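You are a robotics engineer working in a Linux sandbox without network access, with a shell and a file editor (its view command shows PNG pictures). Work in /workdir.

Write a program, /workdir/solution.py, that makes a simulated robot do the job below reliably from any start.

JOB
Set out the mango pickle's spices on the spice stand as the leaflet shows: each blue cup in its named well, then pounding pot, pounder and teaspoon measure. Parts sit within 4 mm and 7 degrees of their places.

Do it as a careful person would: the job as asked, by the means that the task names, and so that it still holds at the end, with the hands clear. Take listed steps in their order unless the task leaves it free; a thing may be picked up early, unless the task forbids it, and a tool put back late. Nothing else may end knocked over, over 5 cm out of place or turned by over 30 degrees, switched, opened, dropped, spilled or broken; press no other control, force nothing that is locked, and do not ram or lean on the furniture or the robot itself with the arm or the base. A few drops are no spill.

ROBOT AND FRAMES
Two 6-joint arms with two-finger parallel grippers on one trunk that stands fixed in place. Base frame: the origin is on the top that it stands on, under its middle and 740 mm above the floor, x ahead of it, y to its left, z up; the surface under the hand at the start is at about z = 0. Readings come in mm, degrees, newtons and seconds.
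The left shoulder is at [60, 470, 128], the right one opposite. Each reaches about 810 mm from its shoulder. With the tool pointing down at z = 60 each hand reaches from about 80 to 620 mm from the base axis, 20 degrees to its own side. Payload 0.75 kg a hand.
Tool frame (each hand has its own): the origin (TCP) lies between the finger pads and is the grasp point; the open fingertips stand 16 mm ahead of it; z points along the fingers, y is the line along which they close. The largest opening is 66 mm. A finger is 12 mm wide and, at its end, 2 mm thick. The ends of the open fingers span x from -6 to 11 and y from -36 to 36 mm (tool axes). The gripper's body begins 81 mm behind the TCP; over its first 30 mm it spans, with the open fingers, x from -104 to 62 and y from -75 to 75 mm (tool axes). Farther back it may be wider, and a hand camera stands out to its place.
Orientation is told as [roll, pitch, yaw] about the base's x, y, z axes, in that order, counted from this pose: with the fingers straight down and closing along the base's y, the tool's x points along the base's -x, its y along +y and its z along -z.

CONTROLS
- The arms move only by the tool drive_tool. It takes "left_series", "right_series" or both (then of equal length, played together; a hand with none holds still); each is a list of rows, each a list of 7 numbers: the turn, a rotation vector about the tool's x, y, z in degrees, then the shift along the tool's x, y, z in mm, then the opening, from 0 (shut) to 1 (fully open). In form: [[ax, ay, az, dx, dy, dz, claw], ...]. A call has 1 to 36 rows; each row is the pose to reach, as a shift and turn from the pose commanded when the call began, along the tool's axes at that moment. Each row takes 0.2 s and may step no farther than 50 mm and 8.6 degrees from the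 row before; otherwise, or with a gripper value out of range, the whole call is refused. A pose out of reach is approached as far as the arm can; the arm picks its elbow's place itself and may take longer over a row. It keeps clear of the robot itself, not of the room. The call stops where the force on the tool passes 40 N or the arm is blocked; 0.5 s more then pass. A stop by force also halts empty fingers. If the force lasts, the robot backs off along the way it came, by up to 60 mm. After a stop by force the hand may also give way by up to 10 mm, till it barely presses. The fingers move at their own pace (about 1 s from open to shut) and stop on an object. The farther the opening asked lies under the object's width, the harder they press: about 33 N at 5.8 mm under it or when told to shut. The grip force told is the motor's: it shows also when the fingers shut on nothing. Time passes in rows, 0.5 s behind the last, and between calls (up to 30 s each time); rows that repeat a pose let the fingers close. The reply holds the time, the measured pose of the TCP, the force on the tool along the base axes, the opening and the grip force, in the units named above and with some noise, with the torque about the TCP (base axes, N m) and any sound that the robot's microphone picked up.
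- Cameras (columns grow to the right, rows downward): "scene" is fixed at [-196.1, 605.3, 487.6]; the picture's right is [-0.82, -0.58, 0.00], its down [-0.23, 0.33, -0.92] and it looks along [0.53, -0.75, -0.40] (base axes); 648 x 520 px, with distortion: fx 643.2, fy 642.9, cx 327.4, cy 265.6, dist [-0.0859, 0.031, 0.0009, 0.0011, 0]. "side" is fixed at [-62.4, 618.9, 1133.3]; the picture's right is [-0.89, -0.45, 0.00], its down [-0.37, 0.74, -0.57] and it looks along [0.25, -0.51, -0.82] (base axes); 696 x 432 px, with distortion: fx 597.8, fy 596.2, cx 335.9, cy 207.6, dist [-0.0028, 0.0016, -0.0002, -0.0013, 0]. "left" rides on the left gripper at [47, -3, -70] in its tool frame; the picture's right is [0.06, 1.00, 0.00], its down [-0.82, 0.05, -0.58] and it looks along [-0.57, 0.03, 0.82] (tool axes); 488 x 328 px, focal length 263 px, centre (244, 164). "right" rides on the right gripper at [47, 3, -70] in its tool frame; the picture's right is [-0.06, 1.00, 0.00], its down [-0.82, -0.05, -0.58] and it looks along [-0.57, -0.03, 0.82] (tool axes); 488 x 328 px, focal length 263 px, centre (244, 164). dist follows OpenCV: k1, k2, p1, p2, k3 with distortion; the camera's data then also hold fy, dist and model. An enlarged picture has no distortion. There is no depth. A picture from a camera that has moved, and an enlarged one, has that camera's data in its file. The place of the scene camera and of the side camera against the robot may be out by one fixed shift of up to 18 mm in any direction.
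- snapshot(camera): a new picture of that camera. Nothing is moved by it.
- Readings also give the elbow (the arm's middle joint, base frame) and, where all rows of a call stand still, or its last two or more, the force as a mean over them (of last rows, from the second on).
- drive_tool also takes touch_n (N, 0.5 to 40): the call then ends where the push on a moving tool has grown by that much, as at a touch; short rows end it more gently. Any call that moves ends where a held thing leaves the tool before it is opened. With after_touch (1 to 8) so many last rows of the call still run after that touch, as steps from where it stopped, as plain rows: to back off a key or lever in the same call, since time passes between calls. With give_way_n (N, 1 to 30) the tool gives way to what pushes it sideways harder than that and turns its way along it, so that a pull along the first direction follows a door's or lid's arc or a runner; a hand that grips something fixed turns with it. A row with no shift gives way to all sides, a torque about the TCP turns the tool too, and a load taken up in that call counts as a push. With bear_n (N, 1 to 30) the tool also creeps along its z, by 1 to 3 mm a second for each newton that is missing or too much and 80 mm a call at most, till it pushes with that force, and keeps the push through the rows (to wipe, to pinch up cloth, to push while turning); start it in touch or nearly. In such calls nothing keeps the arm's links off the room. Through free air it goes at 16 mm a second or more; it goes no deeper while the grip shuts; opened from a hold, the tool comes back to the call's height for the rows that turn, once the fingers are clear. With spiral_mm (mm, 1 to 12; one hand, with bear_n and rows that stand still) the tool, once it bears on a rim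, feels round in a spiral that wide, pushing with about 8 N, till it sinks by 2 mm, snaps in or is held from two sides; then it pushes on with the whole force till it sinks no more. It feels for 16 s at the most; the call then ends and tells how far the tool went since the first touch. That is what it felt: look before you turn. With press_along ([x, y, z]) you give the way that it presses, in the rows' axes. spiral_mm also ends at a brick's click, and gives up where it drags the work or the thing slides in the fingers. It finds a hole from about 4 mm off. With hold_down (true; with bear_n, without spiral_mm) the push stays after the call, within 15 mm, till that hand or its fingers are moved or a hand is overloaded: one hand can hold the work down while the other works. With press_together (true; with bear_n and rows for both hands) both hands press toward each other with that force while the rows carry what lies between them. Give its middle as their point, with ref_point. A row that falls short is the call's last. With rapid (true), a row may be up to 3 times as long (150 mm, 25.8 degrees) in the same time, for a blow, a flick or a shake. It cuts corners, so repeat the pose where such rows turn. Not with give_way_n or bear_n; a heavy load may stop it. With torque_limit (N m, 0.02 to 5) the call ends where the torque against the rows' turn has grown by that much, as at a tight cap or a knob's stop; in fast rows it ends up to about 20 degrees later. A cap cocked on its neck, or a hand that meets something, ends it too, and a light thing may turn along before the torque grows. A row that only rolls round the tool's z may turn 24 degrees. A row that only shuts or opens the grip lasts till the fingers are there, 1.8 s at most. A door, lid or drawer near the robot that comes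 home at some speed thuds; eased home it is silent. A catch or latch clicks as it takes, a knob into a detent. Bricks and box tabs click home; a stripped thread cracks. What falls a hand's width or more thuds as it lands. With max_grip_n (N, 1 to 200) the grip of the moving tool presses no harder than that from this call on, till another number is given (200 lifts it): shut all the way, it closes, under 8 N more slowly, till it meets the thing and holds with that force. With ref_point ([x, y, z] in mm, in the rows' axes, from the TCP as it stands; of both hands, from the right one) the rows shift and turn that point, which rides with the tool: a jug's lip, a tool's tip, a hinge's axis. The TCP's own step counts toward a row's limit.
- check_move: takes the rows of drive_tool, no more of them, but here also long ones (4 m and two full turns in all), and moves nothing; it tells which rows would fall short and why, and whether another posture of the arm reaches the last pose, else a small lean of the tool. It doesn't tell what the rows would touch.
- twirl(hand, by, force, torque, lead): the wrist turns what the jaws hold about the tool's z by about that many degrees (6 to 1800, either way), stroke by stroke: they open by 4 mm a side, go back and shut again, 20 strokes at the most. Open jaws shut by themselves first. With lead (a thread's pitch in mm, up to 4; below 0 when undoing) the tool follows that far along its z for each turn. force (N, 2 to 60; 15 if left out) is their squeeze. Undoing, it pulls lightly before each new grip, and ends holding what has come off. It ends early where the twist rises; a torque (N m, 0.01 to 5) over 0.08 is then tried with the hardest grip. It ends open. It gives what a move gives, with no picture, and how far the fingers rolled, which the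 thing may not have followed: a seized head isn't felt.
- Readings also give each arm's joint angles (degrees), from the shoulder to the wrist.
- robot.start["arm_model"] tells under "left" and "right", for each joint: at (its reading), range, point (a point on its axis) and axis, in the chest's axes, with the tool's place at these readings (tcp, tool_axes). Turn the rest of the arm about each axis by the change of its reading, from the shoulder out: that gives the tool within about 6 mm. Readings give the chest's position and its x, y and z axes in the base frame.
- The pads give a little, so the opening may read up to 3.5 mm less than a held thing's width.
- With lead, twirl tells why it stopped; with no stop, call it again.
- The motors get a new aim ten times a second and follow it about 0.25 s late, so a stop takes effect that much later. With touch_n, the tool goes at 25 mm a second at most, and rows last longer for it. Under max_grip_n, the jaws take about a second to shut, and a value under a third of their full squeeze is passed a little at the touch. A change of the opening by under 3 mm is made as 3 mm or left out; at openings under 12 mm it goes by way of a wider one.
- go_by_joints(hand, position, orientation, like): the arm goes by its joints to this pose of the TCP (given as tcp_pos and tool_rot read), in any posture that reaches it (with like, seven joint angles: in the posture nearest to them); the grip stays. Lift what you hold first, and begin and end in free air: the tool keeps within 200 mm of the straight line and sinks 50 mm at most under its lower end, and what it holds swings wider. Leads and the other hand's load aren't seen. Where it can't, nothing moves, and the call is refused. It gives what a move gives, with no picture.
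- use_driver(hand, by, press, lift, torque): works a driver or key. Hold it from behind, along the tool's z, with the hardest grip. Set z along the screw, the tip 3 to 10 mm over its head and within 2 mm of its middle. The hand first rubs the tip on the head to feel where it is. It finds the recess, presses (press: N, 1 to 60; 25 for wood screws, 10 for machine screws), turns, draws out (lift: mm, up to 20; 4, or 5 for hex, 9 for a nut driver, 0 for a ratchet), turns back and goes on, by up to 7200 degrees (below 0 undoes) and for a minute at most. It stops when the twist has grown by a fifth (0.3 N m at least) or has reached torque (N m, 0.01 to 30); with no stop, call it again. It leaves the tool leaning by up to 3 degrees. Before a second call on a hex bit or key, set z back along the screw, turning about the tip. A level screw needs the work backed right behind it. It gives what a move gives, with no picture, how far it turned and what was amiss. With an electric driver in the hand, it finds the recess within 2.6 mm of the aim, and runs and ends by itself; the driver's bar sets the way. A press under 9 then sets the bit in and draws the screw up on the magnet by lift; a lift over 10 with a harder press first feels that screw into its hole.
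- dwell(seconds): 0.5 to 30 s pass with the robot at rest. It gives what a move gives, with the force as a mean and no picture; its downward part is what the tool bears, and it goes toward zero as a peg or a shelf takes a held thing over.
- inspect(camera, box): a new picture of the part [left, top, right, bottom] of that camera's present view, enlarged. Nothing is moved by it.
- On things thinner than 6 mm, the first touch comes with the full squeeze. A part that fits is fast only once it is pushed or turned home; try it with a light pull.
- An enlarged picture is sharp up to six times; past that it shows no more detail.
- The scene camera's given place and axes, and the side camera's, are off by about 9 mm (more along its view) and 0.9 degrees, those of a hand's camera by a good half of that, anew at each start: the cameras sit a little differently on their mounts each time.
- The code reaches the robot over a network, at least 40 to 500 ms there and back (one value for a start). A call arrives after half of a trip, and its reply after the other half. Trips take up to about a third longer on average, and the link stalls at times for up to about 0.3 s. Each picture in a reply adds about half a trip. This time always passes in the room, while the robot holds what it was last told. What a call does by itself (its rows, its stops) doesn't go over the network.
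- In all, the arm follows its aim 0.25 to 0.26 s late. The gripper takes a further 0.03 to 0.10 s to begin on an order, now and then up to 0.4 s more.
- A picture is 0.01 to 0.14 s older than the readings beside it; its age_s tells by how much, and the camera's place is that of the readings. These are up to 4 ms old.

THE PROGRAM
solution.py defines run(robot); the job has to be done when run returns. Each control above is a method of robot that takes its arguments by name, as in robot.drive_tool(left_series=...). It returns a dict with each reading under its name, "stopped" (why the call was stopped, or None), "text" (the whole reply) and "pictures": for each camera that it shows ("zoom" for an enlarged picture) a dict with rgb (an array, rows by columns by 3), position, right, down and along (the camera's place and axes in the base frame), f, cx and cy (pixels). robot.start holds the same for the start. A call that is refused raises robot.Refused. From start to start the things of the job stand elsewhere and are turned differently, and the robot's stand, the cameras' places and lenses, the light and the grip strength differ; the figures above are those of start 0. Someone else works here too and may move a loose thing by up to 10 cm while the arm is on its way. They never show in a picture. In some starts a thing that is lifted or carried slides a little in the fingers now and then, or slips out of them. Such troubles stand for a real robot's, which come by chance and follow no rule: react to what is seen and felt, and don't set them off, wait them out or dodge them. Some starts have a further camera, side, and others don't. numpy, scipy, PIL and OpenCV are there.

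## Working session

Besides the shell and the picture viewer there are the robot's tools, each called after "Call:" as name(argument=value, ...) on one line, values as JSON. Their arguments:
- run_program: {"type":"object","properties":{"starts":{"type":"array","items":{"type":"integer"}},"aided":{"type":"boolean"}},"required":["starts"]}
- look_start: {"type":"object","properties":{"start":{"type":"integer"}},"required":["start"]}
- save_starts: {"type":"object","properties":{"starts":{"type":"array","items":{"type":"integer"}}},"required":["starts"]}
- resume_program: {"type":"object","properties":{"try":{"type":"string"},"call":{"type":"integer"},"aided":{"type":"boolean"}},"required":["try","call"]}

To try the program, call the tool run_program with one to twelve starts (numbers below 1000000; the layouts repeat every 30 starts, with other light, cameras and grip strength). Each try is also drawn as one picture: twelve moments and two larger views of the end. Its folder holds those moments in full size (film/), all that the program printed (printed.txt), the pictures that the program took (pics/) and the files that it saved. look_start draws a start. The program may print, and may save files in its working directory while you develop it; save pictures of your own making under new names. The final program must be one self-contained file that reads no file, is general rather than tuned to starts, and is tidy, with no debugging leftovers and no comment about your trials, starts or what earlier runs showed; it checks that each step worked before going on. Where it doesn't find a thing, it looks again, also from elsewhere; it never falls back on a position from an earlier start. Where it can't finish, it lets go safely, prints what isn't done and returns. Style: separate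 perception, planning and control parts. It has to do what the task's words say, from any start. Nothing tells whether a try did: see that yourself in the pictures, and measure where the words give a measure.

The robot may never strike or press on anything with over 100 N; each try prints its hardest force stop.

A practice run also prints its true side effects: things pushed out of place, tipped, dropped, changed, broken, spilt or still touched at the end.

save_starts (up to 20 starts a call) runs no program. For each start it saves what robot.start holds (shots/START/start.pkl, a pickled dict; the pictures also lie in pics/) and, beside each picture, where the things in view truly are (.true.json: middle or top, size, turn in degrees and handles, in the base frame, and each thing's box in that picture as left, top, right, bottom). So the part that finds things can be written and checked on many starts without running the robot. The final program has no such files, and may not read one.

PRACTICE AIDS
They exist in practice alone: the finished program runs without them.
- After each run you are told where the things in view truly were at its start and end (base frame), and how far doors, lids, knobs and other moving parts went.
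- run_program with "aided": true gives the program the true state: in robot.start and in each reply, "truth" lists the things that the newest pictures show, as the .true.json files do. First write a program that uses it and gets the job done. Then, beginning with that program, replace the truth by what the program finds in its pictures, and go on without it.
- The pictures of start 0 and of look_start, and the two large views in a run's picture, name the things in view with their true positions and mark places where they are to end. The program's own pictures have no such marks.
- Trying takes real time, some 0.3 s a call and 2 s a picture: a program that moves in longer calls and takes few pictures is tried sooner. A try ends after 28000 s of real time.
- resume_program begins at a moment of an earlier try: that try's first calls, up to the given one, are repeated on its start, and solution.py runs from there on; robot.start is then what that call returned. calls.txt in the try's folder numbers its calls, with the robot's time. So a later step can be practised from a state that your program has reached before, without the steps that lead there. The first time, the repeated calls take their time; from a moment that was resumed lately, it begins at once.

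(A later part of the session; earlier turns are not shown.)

```bash
cd /workdir && cat src/c3_scene.py src/e_control.py
```

```text
# ---- What is known of the scene ------------------------------------------------------

MOVE_RANGE = 130.0  # how far from its last known place a part that was moved is looked for


@dataclass(eq=False)
class Part:
    shape: object
    pose: np.ndarray
    name: str = ""
    tints: list = field(default_factory=list)  # a cup's contents: weight and tint from each picture
    label: Label = field(default_factory=Label)
    grip: np.ndarray = None  # while it is held, its pose in the tool frame
    sure: bool = True  # whether a picture has shown it since it was last touched or doubted
    seen_from: float = np.inf  # the distance from which its pose was measured

    @property
    def middle(self):
        return carry(self.pose, [(0, 0, self.shape.height / 2)])[0]


class Scene:
    """Keeps the calibration and the parts' poses up to date from the pictures."""

    def __init__(self, calibration):
        self.calibration, self.finder = calibration, StandFinder()
        self.parts, self.fixtures = [], []
        self.lost = None  # the last part that went missing
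        self.whites = {hand: [np.ones((1, 3))] for hand in HANDS}
        self.sightings = dict.fromkeys(HANDS, 0)  # how often each camera has made out the stand

    def obstacles(self):
        return self.parts + self.fixtures

    def part(self, name):
        return next((part for part in self.parts if part.name == name), None)

    def knows(self, part):
        """Whether the part has a name, and a part of that name has been found."""
        return bool(part.name and self.part(part.name))

    def held(self):
        return next((part for part in self.parts if part.grip is not None), None)

    def missing(self):
        return [name for name in ORDER if not self.part(name)]

    def lose(self, part):
        self.parts.remove(part)
        self.lost = part

    def learn_mount(self, view):
        """Calibrate the camera's place on the hand; tells whether the fingers were made out."""
        def predict(state):
            return inv(self.calibration.mount(view.hand, state))
        fit = fit_fingers(view, self.calibration.expect(predict))
        if fit.support > 0.7:
            self.calibration.update(predict, fit)
        return fit.support > 0.7

    def _stand_from(self, view):
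        """The stand's pose in this camera's frame, as a function of the calibration's state."""
        return lambda state: inv(self.calibration.camera(view.hand, view.reading, state))

    def _doubt(self, view):
        """How far the point that the camera looks at may be from where it is thought to be."""
        ahead = rigid(position=(0, 0, 150))
        _, information = self.calibration.expect(
            lambda state: self.calibration.camera(view.hand, view.reading, state) @ ahead)
        return np.sqrt(np.trace(inv(information)[3:5, 3:5]))

    def register(self, view):
        """Give the view its pose, corrected on the stand where that is made out."""
        view.mask_fingers(self.calibration.mount(view.hand))
        self._pose(view)
        prior, doubt = self.calibration.expect(self._stand_from(view)), self._doubt(view)
        free = view.free_of(self.obstacles())
        if doubt < 4 or self.sightings[view.hand] >= 3:
            fit = fit_stand(view, free, prior[0], prior)
        else:
            fit = self.finder.find(view, free, prior[0], min(30 + 2 * doubt, 180))
        self.last = doubt, fit, free
        if fit is not None and fit.matched > (10 if doubt < 2 else 25) and fit.support > 0.5:
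            if not any(self.sightings.values()):
                self.calibration.seed_stand(self.calibration.stand() @ view.pose @ fit.pose)
            self.calibration.update(self._stand_from(view), fit)
            self.sightings[view.hand] += 1
            self._pose(view)

    def _pose(self, view):
        view.pose = self.calibration.camera(view.hand, view.reading)
        for part in self.parts:
            if part.grip is not None:
                part.pose = self.calibration.tool(view.hand, view.reading) @ part.grip

    def observe(self, view):
        """Take in a picture; gives the parts whose poses it showed."""
        self.register(view)
        if self._doubt(view) > 12:
            return []
        self.whites[view.hand].append(board_colours(view))
        tint_view(view, np.median(np.concatenate(self.whites[view.hand]), 0))
        in_view = [part for part in self.parts if part.grip is not None or self._presence(view, part) is not None]
        seen = [part for part in in_view if self._track(view, part)]
        doubtful = [part for part in in_view if part not in seen and part.grip is None]
        new = self._discover(view, seen, doubtful)
        for part in doubtful:
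            moved = any(other.shape is part.shape and norm((other.pose - part.pose)[:3, 3]) < MOVE_RANGE
                        for other in new)
            if moved or (self._presence(view, part) or 0) < 0.15:
                self.lose(part)
        for part in seen + new:
            if part.shape is CUP:
                self._read_cup(view, part)
        self._name_parts()
        return seen + new

    def _clear_of_others(self, view, part):
        """The pixels where neither the fingers nor other parts can be taken for this one."""
        def depth(thing):
            return norm(carry(thing.pose, [(0, 0, thing.shape.height)]) - view.pose[:3, 3])
        return view.free_of([other for other in self.parts if other is not part and
                             (other.shape.material == part.shape.material or depth(other) < depth(part))], 2)

    def _presence(self, view, part):
        """How much of the part's place shows its material, or None if the picture cannot tell."""
        points, weights = part.shape.probes
        pixels = view.pixels(carry(part.pose, points[weights > 0]))
        visible = shows(self._clear_of_others(view, part), pixels)
        if visible.mean() < 0.6 or not in_range(view, part.middle):
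            return None
        return sample(cv2.dilate(view.materials[part.shape.material], np.ones((5, 5))), pixels[visible]).mean()

    def _track(self, view, part):
        """Follow a known part; tells whether it was made out."""
        tool, held = self.calibration.tool(view.hand, view.reading), part.grip is not None
        guesses = held_guesses(tool, part.grip) if held else standing_guesses(part.shape, part.pose, not part.sure)
        pose = best_fit(view, self._clear_of_others(view, part), part.shape, guesses)
        if pose is None:
            return False
        distance = max(norm(view.pose[:3, 3] - part.middle), 110)
        if held:
            part.pose, part.grip = pose, inv(tool) @ pose
        elif not part.sure or distance < 1.4 * part.seen_from or norm((pose - part.pose)[:2, 3]) > 5:
            part.pose, part.sure, part.seen_from = straightened(part.shape, pose), True, distance
        return True

    def _discover(self, view, seen, doubtful):
        """Add the parts that the picture shows where none was known.

        A part that was moved from a place out of view is known twice until that place is seen empty.
        """
        known, new = [part for part in self.parts if part not in doubtful], []
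        for shape in (CUP, POT, SPOON, POUNDER):
            total = list(SHAPES.values()).count(shape)
            unseen = [part for part in known if part.shape is shape and part not in seen]
            upset = self.lost is not None and self.lost.shape is shape and not self.lost.sure
            wanted = total - sum(part.shape is shape for part in known)
            for guess in likely_poses(view, view.free_of(known, 2), shape, wanted + 2) if wanted or unseen else []:
                if wanted + any(norm((part.pose - guess)[:2, 3]) < MOVE_RANGE for part in unseen) <= 0:
                    continue
                pose = best_fit(view, view.free_of(known, 1), shape, standing_guesses(shape, guess, upset), True)
                if pose is None or any(other.shape.distance(carry(inv(other.pose) @ pose, shape.skin)).min() < -4
                                       for other in known):
                    continue
                part = Part(shape, straightened(shape, pose))
                for group in (new, known, self.parts):
                    group.append(part)
                if shape is POUNDER and not self.fixtures:
                    self.fixtures.append(Part(HOLDER, part.pose))
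                wanted -= 1
        return new

    def _read_cup(self, view, cup):
        free = self._clear_of_others(view, cup)
        tint = spice_tint(view, free, cup.pose)
        if tint is not None:
            cup.tints.append((norm((cup.pose - view.pose)[:3, 3]) ** -2, tint))
        if cup.grip is None:
            cup.label.add(view, free, cup.pose)
            bearing, cup.label.doubt = cup.label.estimate(yaw_of(cup.pose) + np.pi)
            cup.pose = cup.pose @ upright((0, 0, 0), bearing - np.pi - yaw_of(cup.pose))

    def _name_parts(self):
        """Share the spices out among the cups whose contents have been seen."""
        cups = [part for part in self.parts if part.tints]
        misfit = np.zeros((len(cups), len(SPICES)))
        for row, cup in zip(misfit, cups):
            weights, tints = zip(*cup.tints)
            row[:] = norm(np.average(tints, 0, weights) - list(SPICE_TINT.values()), axis=1)
        for cup, spice in zip(*linear_sum_assignment(misfit)):
            cups[cup].name = SPICES[spice]
        for part, name in itertools.product(self.parts, ORDER[len(SPICES):]):
            if part.shape is SHAPES[name]:
                part.name = name


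# ======================================================================================
# Control: moving soft, sticky arms to true poses
# ======================================================================================

class Setback(Exception):
    """A step that did not work out, with the tool pose that had better not be tried again, if any."""

    def __init__(self, reason, pose=None):
        super().__init__(reason)
        self.pose = pose


def read_pose(reply, hand):
    roll, pitch, yaw = np.array(reply[f"{hand}_tool_rot"]) * DEG
    return tool_pose(reply[f"{hand}_tcp_pos"], yaw, pitch, roll)


class Play:
    """Learns how far each joint stays behind its command: sag, and friction against its motion."""
    SAG = np.array([0, -1.0, -1.0, 0, 0, 0]) * DEG
    FRICTION = np.array([0.25, 0.55, 0.45, 0.13, 0.06, 0.28]) * DEG
    SCATTER = np.array([[0.09], [0.12], [0.2], [0.14], [0.2], [0.16]]) * DEG

    def __init__(self):
        self.terms = np.c_[self.SAG, np.zeros(6), self.FRICTION]
        self.covariance = np.tile(np.diag([0.5, 0.2, 0.15]) ** 2 * DEG ** 2, (6, 1, 1))

    @staticmethod
    def _causes(joints, sense):
        return np.stack(np.broadcast_arrays(gravity_load(joints), 1.0, sense), -1)

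    def lag(self, joints, sense):
        return (self._causes(joints, sense) * self.terms).sum(-1)

    def forget(self, amount):
        """Allow for a change of posture or load."""
        self.covariance += np.diag([0.0, 1.0, 0.3]) * amount ** 2

    def learn(self, joints, sense, lag, which):
        causes = self._causes(joints, sense)
        lever = np.einsum("jab,jb->ja", self.covariance, causes)
        gain = which[:, None] * lever / ((lever * causes).sum(1, keepdims=True) + self.SCATTER ** 2)
        self.terms = self.terms + gain * (lag - self.lag(joints, sense))[:, None]
        self.terms[:, 2] = np.maximum(self.terms[:, 2], 0)
        self.covariance = self.covariance - gain[:, :, None] * lever[:, None]


class Arm:
    """One arm with its gripper and camera. Poses are true ones, in the table frame."""

    def __init__(self, robot, hand, calibration):
        self.robot, self.hand, self.calibration = robot, hand, calibration
        self.play, self.claw = Play(), 1.0
        self._take(robot.start)
        self.command = self.reading

    def _take(self, reply):
        self.reply, self.reading = reply, read_pose(reply, self.hand)
        self.opening = reply[f"{self.hand}_gripper_width"]
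        self.calibration.note_posture(self.hand, self.reading)

    @property
    def pose(self):
        return self.calibration.tool(self.hand, self.reading)

    def _call(self, control, **arguments):
        try:
            return getattr(self.robot, control)(**arguments)
        except self.robot.Refused as refusal:
            raise Setback(f"{control} was refused: {refusal}") from refusal

    def wake(self):
        """Command a known pose close to the present one, so that later rows start from it."""
        command = within_reach(self.hand, raised(self.reading, 10), self.calibration.stand(), 575)
        with contextlib.suppress(Setback):
            self._take(self._call("go_by_joints", hand=self.hand, position=command[:3, 3].tolist(),
                                  orientation=(tool_angles(command)[::-1] / DEG).tolist(),
                                  like=self.reply[f"{self.hand}_joint angles"]))
            self.command = self.reading if self.reply["stopped"] else command

    def picture(self):
        picture = self._call("snapshot", camera=self.hand)["pictures"][self.hand]
        return View(self.hand, picture, self.reading, self.opening)

    def _drive(self, commands, **options):
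        """Send commanded poses of the base frame as rows."""
        for batch in np.array_split(commands, (len(commands) + 23) // 24):
            rows = np.c_[to_twist(inv(self.command) @ batch) / np.repeat([DEG, 1], 3), np.full(len(batch), self.claw)]
            self._take(self._call("drive_tool", **{f"{self.hand}_series": rows.tolist()}, **options))
            self.command = self.reading if self.reply["stopped"] else batch[-1]
            if self.reply["stopped"]:
                raise Setback(f"the {self.hand} arm stopped: {self.reply['stopped']}")
            if "out of reach" in self.reply["text"]:
                joints = inverse_kinematics(self.hand, self.reading)
                self.command = forward_kinematics(self.hand, joints + self.play.lag(joints, 0))
                return

    @staticmethod
    def _pace(readings, stride):
        """Poses along a path, one for each row, easing in and out."""
        steps = to_twist(inv(readings[:-1]) @ readings[1:])
        lengths = np.maximum(norm(steps[:, 3:], axis=1) / stride, norm(steps[:, :3], axis=1) / (6 * DEG)) + 1e-6
        count = int(np.ceil(lengths.sum())) + 2
        speeds = np.minimum(np.minimum(np.arange(1, count + 1) / 2, np.arange(count, 0, -1) / 3), 1)
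        marks = np.interp(np.cumsum(speeds) / speeds.sum() * lengths.sum(), np.r_[0, np.cumsum(lengths)],
                          np.arange(len(readings)))
        leg = np.minimum(marks.astype(int), len(steps) - 1)
        return readings[leg] @ from_twist(steps[leg] * (marks - leg)[:, None])

    def follow(self, path, stride=30.0, in_touch=False):
        """Go through these poses, leading each joint by its play."""
        readings = np.concatenate([[self.reading], self.calibration.reading_for(self.hand, np.asarray(path))])
        start, goals = (inverse_kinematics(self.hand, poses) for poses in (self.reading, self._pace(readings, stride)))
        commands, mark, sense = [], start, np.zeros(6)
        for goal in goals:
            moving = np.abs(goal - mark) > 0.04 * DEG
            sense, mark = np.where(moving, np.sign(goal - mark), sense), np.where(moving, goal, mark)
            commands.append(goal + self.play.lag(goal, sense))
        way = np.concatenate([[self.command], forward_kinematics(self.hand, np.array(commands + commands[-1:]))])
        try:
            self._drive(way[1:])
        except Setback as setback:
            if "left the tool" in str(setback):
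                raise
            self._back_off(way)
            raise Setback(str(setback), path[-1]) from setback
        if in_touch:
            return
        if norm((self.reading - readings[-1])[:3, 3]) > 20 or angle_between(self.reading, readings[-1]) > 5 * DEG:
            raise Setback(f"the {self.hand} hand fell short", path[-1])
        joints = inverse_kinematics(self.hand, self.reading)
        self.play.forget(0.015 * DEG + min(0.002 * norm(joints - start), 0.08 * DEG))
        self.play.learn(joints, sense, inverse_kinematics(self.hand, self.command) - joints, sense != 0)

    def _back_off(self, way):
        """Go back a few of the commanded poses that led here."""
        here = norm(inverse_kinematics(self.hand, way) - inverse_kinematics(self.hand, self.reading), axis=1).argmin()
        self._drive(self._pace(np.concatenate([[self.command], way[:max(here, 1)][::-1][:3]]), 15))

    def settle(self, goal, tolerance, point=FINGERTIP):
        """Close in on a pose until this point of the tool is within the tolerance sideways."""
        for _ in range(6):
            miss = (carry(self.pose, [point]) - carry(goal, [point]))[0]
            if norm(miss[:2]) < tolerance and abs(miss[2]) < 1.2 and angle_between(self.pose, goal) < 0.7 * DEG:
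                return
            self.follow([goal], 10)
        if norm(carry(self.pose, [point]) - carry(goal, [point])) > 4.5:
            raise Setback(f"the {self.hand} hand stopped short", goal)

    def rise(self, height, stride=12.0):
        """Go straight up, or as nearly so as the arm reaches."""
        reading = within_reach(self.hand, raised(self.reading, height), self.calibration.stand())
        self.follow([self.calibration.tool(self.hand, reading)], stride)

    def nudge_down(self, depth):
        """Lower the command a little, for a hand that friction has held back."""
        self._drive(np.array([raised(self.command, -depth)] * 2))

    def touch_down(self, depth):
        """Go straight down by this much, or till something is felt."""
        steps = np.linspace(0, -depth, int(abs(depth) / 5) + 3)[1:]
        self._drive(np.array([raised(self.command, step) for step in steps]), touch_n=12)

    def set_opening(self, width, **options):
        self.claw = float(np.clip(width / FULL_OPENING, 0, 1))
        self._drive(np.array([self.command] * 6), **options)
        self.play.forget(0.2 * DEG)
```

```bash
cd /workdir && cat src/d_plan.py; cat build.py; cat dev/trace.py dev/rec.py
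```

```text
# ======================================================================================
# Planning: clearance, postures, viewpoints, grasps and routes
# ======================================================================================

GRIPPER_BODY = np.vstack([lattice(np.linspace(-24, 24, 4), np.linspace(-77, 77, 12), (-74,)),
                          lattice((38, 52, 66), (-14, 0, 14), (-58, -85)),
                          lattice((-38, -53, -68), np.linspace(-30, 30, 5), (-90,)),
                          lattice((-85, -104, -120), np.linspace(-35, 35, 5), (-88, -150)),
                          lattice((-45, 45), (-45, 45), (-150, -215))])
FINGER_DEPTHS = np.array([16, 10, 4, -2, -8, -14, -23, -33, -42, -52])
MAST = Turned([(52, 0), (52, 60), (40, 61), (40, 110), (22, 111), (22, 220)])
TURRET = Turned([(100, 0), (100, 10), (60, 11), (60, 85), (45, 86), (45, 190)])
POSTS = [(MAST, (0, 0, 0))] + [(TURRET, (*shoulder[:2], 0)) for shoulder in SHOULDER.values()]
RELAY_SPOTS = np.array([(-76, 36, STAND_TOP), (*POT_WELL, WELL_FLOOR), (0, -230, BOARD_TOP), (0, 220, BOARD_TOP)])
RELAY_COST = 4.0
# Where there is little room, the hand comes at the spoon leaning to one side; the spoon rolls as the fingers shut.
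SPOON_LEANS = rigid(turn(0, np.array([-12, 12]) * DEG), (0, 0, 14.5)) @ rigid(position=(0, 0, -12))


def finger_points(opening):
    return np.vstack([finger_corners(opening, side, FINGER_DEPTHS) for side in (-1, 1)])


def hand_points(opening):
    return np.vstack([GRIPPER_BODY, finger_points(opening)])


def base_gap(hand, readings):
    """About how far a hand is from where the robot refuses to take it, for fear of meeting the arm's base."""
    def gap(points, top):
        return box_distance(carry(readings, points) - SHOULDER[hand] * [1, 1, 0], [27, 21, top]).min(-1)
    return np.minimum(gap(finger_points(FULL_OPENING), 55) - 85, gap(GRIPPER_BODY, -20) - 112)


def openings(shape):
    """How wide the fingers are to come down round a part, and to let go of it."""
    return np.minimum(GRASPS[shape][1] + np.array([24, 10]), FULL_OPENING)


def beyond(value, limit, scale):
    return (np.maximum(value - limit, 0) / scale) ** 2


@dataclass
class Hop:
    """One pick and place: the hand, how it holds the part, and where it sets it down."""
    cost: float
    hand: str
    grasp: np.ndarray  # the tool in the part's frame before the fingers shut
    hold: np.ndarray  # and after
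    place: np.ndarray  # the part in the table frame


class Planner:
    """Chooses tool poses, all in the table frame, for the scene as it is known."""
    YAWS = np.arange(36) * 10 * DEG
    PITCHES = np.arange(-30, 31, 10) * DEG

    def __init__(self, calibration, scene):
        self.calibration, self.scene = calibration, scene
        self.shunned = {hand: [] for hand in HANDS}  # poses that did not work out for a hand

    # ---- Costs ----

    def gaps(self, tools, points, ignore=()):
        """The least distance from these points of the tool to each obstacle, for each tool pose."""
        points = carry(tools, points)
        x, z = points[..., 0], points[..., 2]
        surfaces = np.min([z, box_distance(points, [*BOARD_HALF, BOARD_TOP]),
                           box_distance(points, [*STAND_HALF, STAND_TOP])], 0)
        leaflet = corner_distance(0.88 * (138 + 0.53 * z - x), z - 275)
        gaps = [surfaces, leaflet]
        gaps += [box_distance(points - [*peg, 0], [*PEG_HALF, PEG_TOP]) for peg in PEGS]
        gaps += [shape.distance(carry(self.calibration.stand(), points) - foot) - 8 for shape, foot in POSTS]
        gaps += [part.shape.distance(carry(inv(part.pose), points))
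                 for part in self.scene.obstacles() if part not in ignore]
        return np.stack([gap.min(-1) for gap in gaps], -1)

    def crowding(self, tools, points, least, scale, ignore=()):
        """A cost that grows as the hand nears things, and is infinite within the least gap."""
        gaps = self.gaps(tools, points, ignore) - least
        return np.where(gaps.min(-1) < 0, np.inf, 15 * np.exp(-np.maximum(gaps, 0) / scale).sum(-1))

    def strain(self, hand, tools):
        """A cost that grows as the arm nears its limits, and is infinite beyond them."""
        readings = self.calibration.reading_for(hand, tools)
        span = norm(wrist_from_shoulder(hand, readings), axis=-1)
        waist, shoulder, elbow, twist, bend, roll = np.moveaxis(inverse_kinematics(hand, readings), -1, 0)
        lean = (lean_limit(hand, waist, self.calibration.stand()) - shoulder) / DEG
        limits = [(span, 540, 590), (np.abs(waist) / DEG, 125, 160), (lean, -7, -1.5), (elbow / DEG, 155, 172),
                  (np.abs(twist) / DEG, 45, 100), (bend / DEG, 110, 122), (-bend / DEG, -35, -15),
                  (np.abs(roll) / DEG, 135, 166)]
        cost = sum(4 * beyond(value, easy, hard - easy) for value, easy, hard in limits)
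        cost = cost + beyond(-base_gap(hand, readings), -18, 10)
        for pose in self.shunned[hand]:
            cost = cost + 30 * np.exp(-((to_twist(inv(pose) @ tools) / np.repeat([15 * DEG, 30], 3)) ** 2).sum(-1))
        return np.where(np.any([value > hard for value, _, hard in limits], 0), np.inf, cost)

    # ---- Viewpoints ----

    def viewpoint(self, hand, tool, target, distance, slant, bearing=None):
        """The cost and tool pose of the best look at a target.

        The camera is to be about that far off, slant from the vertical, and at that
        bearing from the target if one is given.
        """
        yaw, pitch, far = lattice(self.YAWS, self.PITCHES[1:], distance * np.array([1, 1.25, 1.55, 1.9])).T
        tools = tool_pose((0, 0, 0), yaw, pitch)
        cameras = tools @ self.calibration.mount(hand)
        above_axis = np.clip(35 * DEG - pitch - slant, 0, 17 * DEG)
        sight = np.cos(above_axis)[:, None] * cameras[:, :3, 2] - np.sin(above_axis)[:, None] * cameras[:, :3, 1]
        tools[:, :3, 3] = target - far[:, None] * sight - cameras[:, :3, 3]
        cost = (self.strain(hand, tools) + self.crowding(tools, hand_points(FULL_OPENING), 18, 3)
                + 3 * np.log(far / distance) + ((np.arccos(-sight[:, 2]) - slant) / (12 * DEG)) ** 2
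                + 0.5 * (pitch / (20 * DEG)) ** 2 + 0.15 * np.abs(wrap(yaw - tool_angles(tool)[0]))
                + np.where(tools[:, 2, 3] > 290, np.inf, 0))
        if bearing is not None:
            cost += (wrap(yaw + np.pi - bearing) / (25 * DEG)) ** 2
        return cost.min(), tools[cost.argmin()]

    # ---- Grasps ----

    def _holds(self, shape):
        point = np.array(GRASPS[shape][0])
        if shape is SPOON:  # taken the other way round, it is held by its middle, so that its bowl stays in view
            pitches = np.arange(-40, 41, 5) * DEG
            tools = np.concatenate([tool_pose(point, 0, pitches), tool_pose((5, 0, point[2]), np.pi, pitches[6:])])
        else:
            tools = tool_pose(point, *lattice(self.YAWS, self.PITCHES).T)
        return tools @ rigid(position=-PAD)

    def _stance(self, hand, part, places, holds, opening):
        """The cost of standing with each hold (columns) round the part at each place (rows)."""
        tools = (places[:, None] @ holds).reshape(-1, 4, 4)
        _, first, index = np.unique(tools.reshape(-1, 16).round(3) + 0.0, True, True, axis=0)
        tools = tools[first]
        cost = (np.maximum(self.strain(hand, tools), self.strain(hand, raised(tools, 30)))
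                + (np.arccos(np.clip(-tools[:, 2, 2], -1, 1)) / (18 * DEG)) ** 2)
        able = np.isfinite(cost)
        if able.any():
            cost[able] += (self.crowding(tools[able], finger_points(opening), 0.5, 2.5, [part])
                           + self.crowding(tools[able], GRIPPER_BODY, 3, 5, [part]))
        return cost[index].reshape(len(places), -1)

    def _turns(self, part, spot):
        """The part standing on this spot at every yaw, beginning with its present one."""
        return upright(spot, yaw_of(part.pose) + self.YAWS)

    def _goals(self, part):
        place = PLACES[part.name]
        return place[None] if part.shape in (CUP, SPOON) else self._turns(part, place[:3, 3])

    def _relays(self, part):
        """Clear places where the part may wait for another grasp."""
        if part.shape is POUNDER:
            return np.concatenate([self._turns(part, spot.pose[:3, 3]) for spot in self.scene.fixtures])
        spots = [*RELAY_SPOTS[2:]] if part.shape is SPOON else [*RELAY_SPOTS, PLACES[part.name][:3, 3]]
        places = np.concatenate([self._turns(part, spot) for spot in spots])
        for other in self.scene.obstacles():
            if other is not part:
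                places = places[other.shape.distance(carry(inv(other.pose) @ places, part.shape.skin)).min(-1) > 8]
        return places

    def _turning(self, part, places):
        return 0.15 * np.abs(wrap(yaw_of(places) - yaw_of(part.pose)))[:, None]

    def hop(self, part):
        """The best next pick and place to bring the part to its place, by way of a relay if need be."""
        holds, goals, (wide, narrow) = self._holds(part.shape), self._goals(part), openings(part.shape)
        start = raised(part.pose, max(support_height(part.pose[:2, 3]) - part.pose[2, 3], 0))
        leans = np.array([np.eye(4), *(SPOON_LEANS if part.shape is SPOON else ())])
        leaning = {hand: self._stance(hand, part, start @ leans, holds, wide) + 2 * (lean_of(leans) > 0)[:, None]
                   for hand in HANDS}
        pick = {hand: costs.min(0) for hand, costs in leaning.items()}
        finish = {hand: self._stance(hand, part, goals, holds, narrow) for hand in HANDS}
        options = [(hand, goals, pick[hand] + finish[hand]) for hand in HANDS]
        relays = self._relays(part)
        if len(relays) and min(costs.min() for _, _, costs in options) > RELAY_COST:
            wait = {hand: self._stance(hand, part, relays, holds, wide) for hand in HANDS}
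            onward = np.min([(wait[hand] + finish[hand].min(0)).min(1) for hand in HANDS], 0)[:, None]
            options += [(hand, relays, pick[hand] + wait[hand] + onward + RELAY_COST) for hand in HANDS]
        hops = []
        for hand, places, costs in options:
            costs = costs + self._turning(part, places)
            place, hold = np.unravel_index(costs.argmin(), costs.shape)
            lean = leans[leaning[hand][:, hold].argmin()]
            hops.append(Hop(costs.min(), hand, lean @ holds[hold], holds[hold], places[place]))
        return min(hops, key=lambda hop: hop.cost)

    def release_costs(self, hand, part, places):
        """The cost of letting go at each place, for the part as it now sits in the hand."""
        return self._stance(hand, part, places, inv(part.grip)[None], openings(part.shape)[1])[:, 0]

    def refuge(self, hand, part):
        """A place near by where the held part can be set down, or None."""
        places = self._relays(part)
        if not len(places):
            return None
        costs = (self.release_costs(hand, part, raised(places, 4)) + self._turning(part, places)[:, 0]
                 + norm((places - part.pose)[:, :2, 3], axis=1) / 50)
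        return places[costs.argmin()] if np.isfinite(costs.min()) else None

    # ---- Routes ----

    def _polar(self, hand, tool):
        """A tool pose as the wrist's radius and angle about the shoulder, height and three turns."""
        wrist = wrist_from_shoulder(hand, self.calibration.stand() @ tool)
        waist, (yaw, pitch, roll) = np.arctan2(wrist[1], wrist[0]), tool_angles(tool)
        last_joint = inverse_kinematics(hand, self.calibration.reading_for(hand, tool))[5]
        return np.array([norm(wrist[:2]), waist, tool[2, 3], wrap(yaw - waist + last_joint) - last_joint, pitch, roll])

    def sweep(self, hand, start, goal):
        """Tool poses from start to goal, the wrist swinging about the shoulder."""
        ends = [self._polar(hand, tool) for tool in (start, goal)]
        change = ends[1] - ends[0]
        count = 2 + int(max(norm(goal[:3, 3] - start[:3, 3]) / 8, abs(change[1] + change[3]) / (4 * DEG)))
        radius, waist, height, twist, pitch, roll = np.linspace(*ends, count).T
        tools = tool_pose((0, 0, 0), waist + twist, pitch, roll)
        wrists = SHOULDER[hand] + radius[:, None] * np.c_[np.cos(waist), np.sin(waist), np.zeros(count)]
        tools[:, :3, 3] = carry(inv(self.calibration.stand()), wrists) + HAND_LENGTH * tools[:, :3, 2]
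        tools[:, 2, 3] = height
        return self._reachable(hand, tools)

    def _reachable(self, hand, tools):
        readings = self.calibration.reading_for(hand, tools)
        return self.calibration.tool(hand, within_reach(hand, readings, self.calibration.stand()))

    def _clearances(self, hand, path, points, ignore):
        """The gaps along a path, with the one to the arm's base as a last column."""
        return np.c_[self.gaps(path, points, ignore), base_gap(hand, self.calibration.reading_for(hand, path))]

    def route(self, hand, start, goal, points, margin, ignore=()):
        """Poses up from start, across as low as is clear by the margin, and down to goal; or None."""
        for height in np.arange(min(start[2, 3], goal[2, 3], 300), 301, 8):
            first, last = (self._reachable(hand, raised(tool, max(height - tool[2, 3], 0))) for tool in (start, goal))
            across = self.sweep(hand, first, last)
            if self._clearances(hand, across, points, ignore).min() < margin:
                continue
            up, down = self.sweep(hand, start, first), self.sweep(hand, goal, last)
            if all((gaps > np.minimum(gaps[0] - 2, margin / 2)).all()
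                   for gaps in (self._clearances(hand, leg, points, ignore) for leg in (up, down))):
                return np.concatenate([up, across, down[::-1]])
        return None
"""python build.py [tail.py]: joins src/*.py into solution.py; a tail (dev only) is appended."""
import glob,sys
text=''.join(open(f).read() for f in sorted(glob.glob('/workdir/src/*.py')))
open('/workdir/dev/sol.py','w').write(text)
for t in sys.argv[1:]: text+='\n\n'+open(t).read()
open('/workdir/solution.py','w').write(text)
_Job=Job
class Job(_Job):
    def __init__(s,robot):
        s.robot=robot; s.views=[]; s.c=None; s.truth={}; robot.job=s; s.events=[]; super().__init__(robot)
    def _truth(s):
        for n,k,r in [(0,0,s.robot.start)]+s.robot.calls[-3:]:
            for t in r.get('truth') or []:
                if t['name']=='spice stand' or t['name']=='spice work board': s.c=np.array(t['centre'][:2])
                elif t['name']=='brass pounder' and s.c is None: s.c=np.array(t['centre'][:2])-[40,285]
                nm=[n for n in ORDER if n in t['name'].replace('pounding','')]
                if nm: s.truth[nm[0]]=t
    def look(s,arm):
        import sys,copy
        view=arm.picture()
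        if not s.mounted[arm.hand]: s.mounted[arm.hand]=s.scene.learn_mount(view)
        before=[(p.name,p.pose,p.grip) for p in s.scene.parts]; sure=[p.sure for p in s.scene.parts]
        cal=(s.calibration.state.copy(),s.calibration.covariance.copy())
        seen=s.scene.observe(view); s._truth(); d,f,_=s.scene.last; fr=sys._getframe(1); tag=fr.f_code.co_name
        while tag in('view','look_from'): fr=fr.f_back; tag=fr.f_code.co_name
        s.views.append(dict(tag=tag,name=getattr(s,'now',''),hand=arm.hand,call=len(s.robot.calls)-1,reading=view.reading,opening=view.opening,pose=view.pose,mount=s.calibration.mount(arm.hand),stand=s.calibration.stand(),tool=arm.pose,before=before,sure=sure,cal=cal,after=[(p.name or 'salt',p.pose,p.grip,p in seen) for p in s.scene.parts],white=np.median(np.concatenate(s.scene.whites[arm.hand]),0),ok=True))
        p=s.scene.part(getattr(s,'now','?')); x=''
        if p:
            x=f'{"S" if p in seen else "-"} {p.pose[:3,3]} yaw {yaw_of(p.pose)/DEG:.1f} lean {lean_of(p.pose)/DEG:.1f}'
            if p.shape is CUP and p.grip is None: x+=f' lab {p.label.doubt/DEG:.1f}'
            if p.grip is not None: x+=f' pad {carry(p.grip,[GRASPS[p.shape][0]])[0]-PAD}'
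            t=s.truth.get(p.name)
            if t and s.c is not None: x+=f' | err {p.middle-t["centre"]+np.r_[s.c,0]} z {t["foot_top_z"][0]} yaw {wrap((t["yaw"]+(180 if p.shape is SPOON else 90))*DEG)/DEG:.0f} tilt {t["tilt"]}'
        print(f'{len(s.views)-1:3d} c{len(s.robot.calls)} {arm.hand[0]} {tag:10s} reg',None if f is None else f'{f.seen:.0f}/{f.support:.2f}',f'n{len(s.scene.parts)} w{arm.opening:.1f}',x)
        return seen
    def set_out(s,name):
        s.now=name; print('==',name); return super().set_out(name)
    def pick(s,arm,part,grasp,hold):
        print(' pick',arm.hand,part.name,'tool',tool_angles(part.pose@grasp)/DEG); super().pick(arm,part,grasp,hold); print(' held',arm.opening,arm.reply[arm.hand+'_grasp_force'])
    def put(s,arm,part,place):
        print(' put',place[:3,3],'tool',tool_angles(place@inv(part.grip))/DEG); super().put(arm,part,place)
_run=run
def run(robot):
    robot=Recorder(robot)
    try: _run(robot)
    finally: robot.save(views=robot.job.views,c=robot.job.c,truth=robot.job.truth); _b.print('pictures',len(robot.job.views),'calls',len(robot.calls))
import builtins as _b
_log=open('log.txt','w')
def print(*a,**k): _b.print(*a,**k,file=_log,flush=True)
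import pickle as _pickle, time as _time
class Recorder:
    def __init__(s,robot):
        s._r=robot; s.start=robot.start; s.Refused=robot.Refused; s.calls=[]
    def __getattr__(s,n):
        def f(**k):
            r=getattr(s._r,n)(**k); s.calls.append((n,k,r))
            if r.get('stopped'): print('   STOP',len(s.calls),r['stopped'])
            return r
        return f
    def save(s,**extra): _pickle.dump(dict(start=s.start,calls=s.calls,**extra),open('log.pkl','wb'))
np.set_printoptions(linewidth=200,formatter={'float_kind':lambda x:'%.1f'%x})
```

```bash
cd /workdir && for d in runs/024_* runs/021_*; do echo $d $(grep -E '^ pick|^==' $d/log.txt | awk '{if($1=="==")printf "|%s", substr($2,1,3); else printf "*"}'); done; echo; awk '/^== turmeric/{n++} n>=2' runs/024_start385/log.txt | cut -c1-200 | head -120
```

```text
runs/024_start360 |tur*|chi*|hin**|mus**|sal**|pot*|pou*|spo*|tur|chi|hin|mus|sal|pot|pou|spo
runs/024_start362 |tur*|chi**|hin*|mus**|sal**|pot*|pou*|spo*|tur|chi|hin*|mus|sal|pot|pou|spo|tur|chi|hin|mus|sal|pot|pou|spo
runs/024_start363 |tur*|chi*|hin*|mus**|sal**|pot*|pou*|spo*|tur|chi|hin|mus|sal|pot|pou|spo
runs/024_start364 |tur*|chi*|hin*|mus*|sal**|pot*|pou*|spo*|tur|chi|hin|mus|sal|pot*|pou|spo|tur|chi|hin|mus|sal|pot|pou|spo
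runs/024_start365 |tur**|chi*|hin*|mus*|sal*|pot*|pou*|spo**|tur|chi|hin|mus|sal|pot|pou|spo
runs/024_start366 |tur*|chi*|hin**|mus**|sal**|pot*|pou*|spo*|tur|chi|hin|mus|sal|pot|pou|spo
runs/024_start368 |tur*|chi*|hin*|mus**|sal**|pot*|pou*|spo*|tur|chi|hin|mus|sal|pot|pou|spo
runs/024_start369 |tur*|chi*|hin**|mus**|sal**|pot*|pou*|spo*|tur|chi|hin|mus|sal|pot|pou|spo
runs/024_start370 |tur*|chi*|hin*|mus*|sal*|pot*|pou*|spo*|tur|chi|hin|mus|sal|pot|pou|spo
runs/024_start371 |tur*|chi*|hin*|mus*|sal*|pot*|pou*|spo*|tur|chi|hin|mus|sal|pot|pou|spo
runs/024_start373 |tur*|chi*|hin*|mus*|sal*|pot*|pou*|spo*|tur|chi|hin|mus|sal|pot|pou|spo
runs/024_start385 |tur*|chi*|hin*|mus**|sal*|pot*|pou**|spo*|tur|chi|hin|mus|sal|pot|pou|spo*|tur|chi|hin|mus*|sal|pot|pou|spo
runs/021_start331 |tur**|chi*|hin**|mus***|sal**|pot*|pou**|spo*|tur|chi|hin|mus|sal|pot|pou|spo
runs/021_start337 |tur**|chi*|hin*|mus*|sal*|pot*|pou*|spo*|tur|chi|hin|mus|sal|pot|pou|spo
runs/021_start345 |tur*|chi*|hin*|mus*|sal*|pot*|pou*|spo*|tur|chi|hin|mus|sal|pot|pou|spo
runs/021_start346 |tur*|chi*|hin*|mus*|sal**|pot*|pou*|spo*|tur|chi|hin|mus|sal|pot|pou|spo
runs/021_start348 |tur**|chi*|hin*|mus*|sal*|pot*|pou*|spo*|tur|chi|hin|mus|sal|pot|pou|spo
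runs/021_start349 |tur*|chi*|hin*|mus**|sal*|pot*|pou*|spo*|tur|chi|hin|mus|sal|pot|pou|spo
runs/021_start354 |tur**|chi*|hin**|mus**|sal*|pot*|pou*|spo*|tur|chi|hin|mus|sal|pot|pou|spo
runs/021_start355 |tur*|chi**|hin**|mus**|sal*|pot*|pou*|spo**********
runs/021_start359 |tur*|chi**|hin*|mus**|sal**|pot*|pou*|spo*|tur|chi|hin|mus|sal|pot|pou|spo

== turmeric
== chilli
== hing
== mustard
108 c352 r locate     reg 96/0.98 n8 w66.0 S [40.3 -63.2 28.8] yaw -3.0 lean 0.0 lab 2.0
== salt
== pot
109 c354 r locate     reg 134/0.96 n8 w66.0 S [-31.9 -1.2 30.7] yaw -0.2 lean 0.0
== pounder
== spoon
110 c356 r locate     reg 82/0.96 n8 w66.0 S [-77.4 -69.7 40.1] yaw 90.0 lean 0.0
111 c358 r locate     reg 78/0.95 n8 w66.0 S [-77.3 -69.7 40.0] yaw 90.0 lean 0.0
 pick right spoon tool [90.0 0.0 0.0]
112 c361 r pick       reg 27/1.00 n8 w36.0 S [-77.4 -69.9 40.7] yaw 90.0 lean 0.0
113 c363 r pick       reg 42/0.64 n8 w36.0 S [-77.5 -69.0 40.8] yaw 89.9 lean 0.0
114 c369 r pick       reg 46/0.91 n8 w36.0 S [-77.4 -66.5 41.2] yaw 89.9 lean 0.0
 held 11.2 33.0
 put [-78.0 -66.5 40.0] tool [90.0 0.0 0.0]
115 c374 r align      reg 16/0.69 n8 w11.2 S [-77.7 -68.2 60.2] yaw 89.9 lean 1.4 pad [0.9 0.1 0.6]
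116 c376 r align      reg 14/0.64 n8 w11.2 S [-78.2 -67.9 54.5] yaw 89.8 lean 0.6 pad [2.8 0.1 0.3]
117 c380 r lower      reg 24/0.72 n8 w11.2 S [-78.1 -66.2 45.9] yaw 90.0 lean 0.3 pad [3.0 0.1 0.6]
118 c383 r lower      reg 27/0.89 n8 w11.2 S [-77.9 -65.4 43.0] yaw 89.8 lean 1.2 pad [2.1 0.2 0.2]
119 c385 r align      reg 16/0.81 n8 w11.2 S [-77.8 -68.6 56.3] yaw 90.2 lean 0.5 pad [3.8 0.2 0.1]
120 c388 r lower      reg 26/0.82 n8 w11.2 S [-78.1 -63.7 44.3] yaw 89.7 lean 1.6 pad [-0.4 0.1 0.6]
121 c391 r lower      reg 28/0.88 n8 w11.2 S [-78.4 -65.9 43.8] yaw 89.9 lean 0.3 pad [2.1 0.1 0.4]
122 c393 r align      reg 16/0.88 n8 w11.2 S [-78.0 -67.6 56.0] yaw 90.3 lean 0.1 pad [3.4 0.1 0.2]
123 c397 r lower      reg 24/0.73 n8 w11.2 S [-77.9 -63.0 44.5] yaw 89.9 lean 1.4 pad [-1.0 0.1 0.6]
124 c400 r lower      reg 24/0.92 n8 w11.2 S [-77.8 -65.4 42.5] yaw 89.9 lean 0.3 pad [0.0 0.1 0.5]
125 c403 r let_go     reg 35/0.83 n8 w22.1 S [-77.7 -67.6 41.5] yaw 90.1 lean 0.0
126 c406 r do         reg 144/0.99 n8 w65.6 - [-77.7 -67.6 41.5] yaw 90.1 lean 0.0
== turmeric
== chilli
== hing
== mustard
127 c408 r locate     reg 100/0.98 n8 w65.6 S [40.4 -63.3 28.9] yaw -4.0 lean 0.0 lab 2.0
128 c410 r locate     reg 96/0.98 n8 w65.6 S [40.4 -63.1 28.7] yaw -4.0 lean 0.0 lab 2.0
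 pick right mustard tool [46.0 0.0 0.0]
129 c412 r pick       reg 66/0.77 n8 w65.6 S [40.7 -63.4 28.4] yaw -4.0 lean 0.0 lab 2.0
130 c415 r pick       reg 56/0.82 n8 w65.6 S [40.6 -63.6 28.8] yaw -4.0 lean 0.0 lab 2.0
131 c417 r pick       reg 40/0.90 n8 w65.6 S [40.6 -63.9 29.3] yaw -3.5 lean 0.0 lab 1.5
 held 49.0 15.4
 put [39.3 -64.2 30.0] tool [50.0 0.0 0.0]
132 c421 r align      reg 36/0.77 n8 w49.0 S [40.1 -64.5 53.2] yaw 0.3 lean 0.7 pad [-0.3 -0.1 -0.7]
133 c426 r align      reg 34/0.76 n8 w49.0 S [39.6 -63.8 45.0] yaw -0.5 lean 0.3 pad [-0.4 -0.1 -0.5]
134 c428 r lower      reg 32/0.86 n8 w49.0 S [39.8 -63.3 35.3] yaw -0.1 lean 0.2 pad [-0.4 -0.1 -0.4]
135 c430 r lower      reg 30/0.92 n8 w49.0 S [39.5 -63.4 30.0] yaw -0.1 lean 0.3 pad [-0.5 -0.1 -0.3]
136 c433 r let_go     reg 63/0.83 n8 w59.8 S [39.1 -63.5 28.6] yaw -0.1 lean 0.0 lab 179.5
137 c436 r read_label reg 111/0.95 n8 w66.0 S [39.1 -63.5 28.6] yaw 1.0 lean 0.0 lab 5.0
138 c438 r read_label reg 105/0.96 n8 w66.0 S [39.1 -63.5 28.6] yaw 1.5 lean 0.0 lab 2.5
139 c440 r read_label reg 82/0.86 n8 w66.0 S [39.3 -63.2 28.9] yaw 1.0 lean 0.0 lab 0.0
== salt
== pot
140 c442 r locate     reg 107/0.92 n8 w66.0 S [-31.9 -1.3 31.0] yaw -0.2 lean 0.0
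== pounder
== spoon
141 c444 r locate     reg 70/0.94 n8 w66.0 S [-77.7 -68.0 39.8] yaw 90.2 lean 0.0
142 c446 r do         reg 133/0.89 n8 w66.0 - [-77.7 -68.0 39.8] yaw 90.2 lean 0.0
All parts are in place.
```

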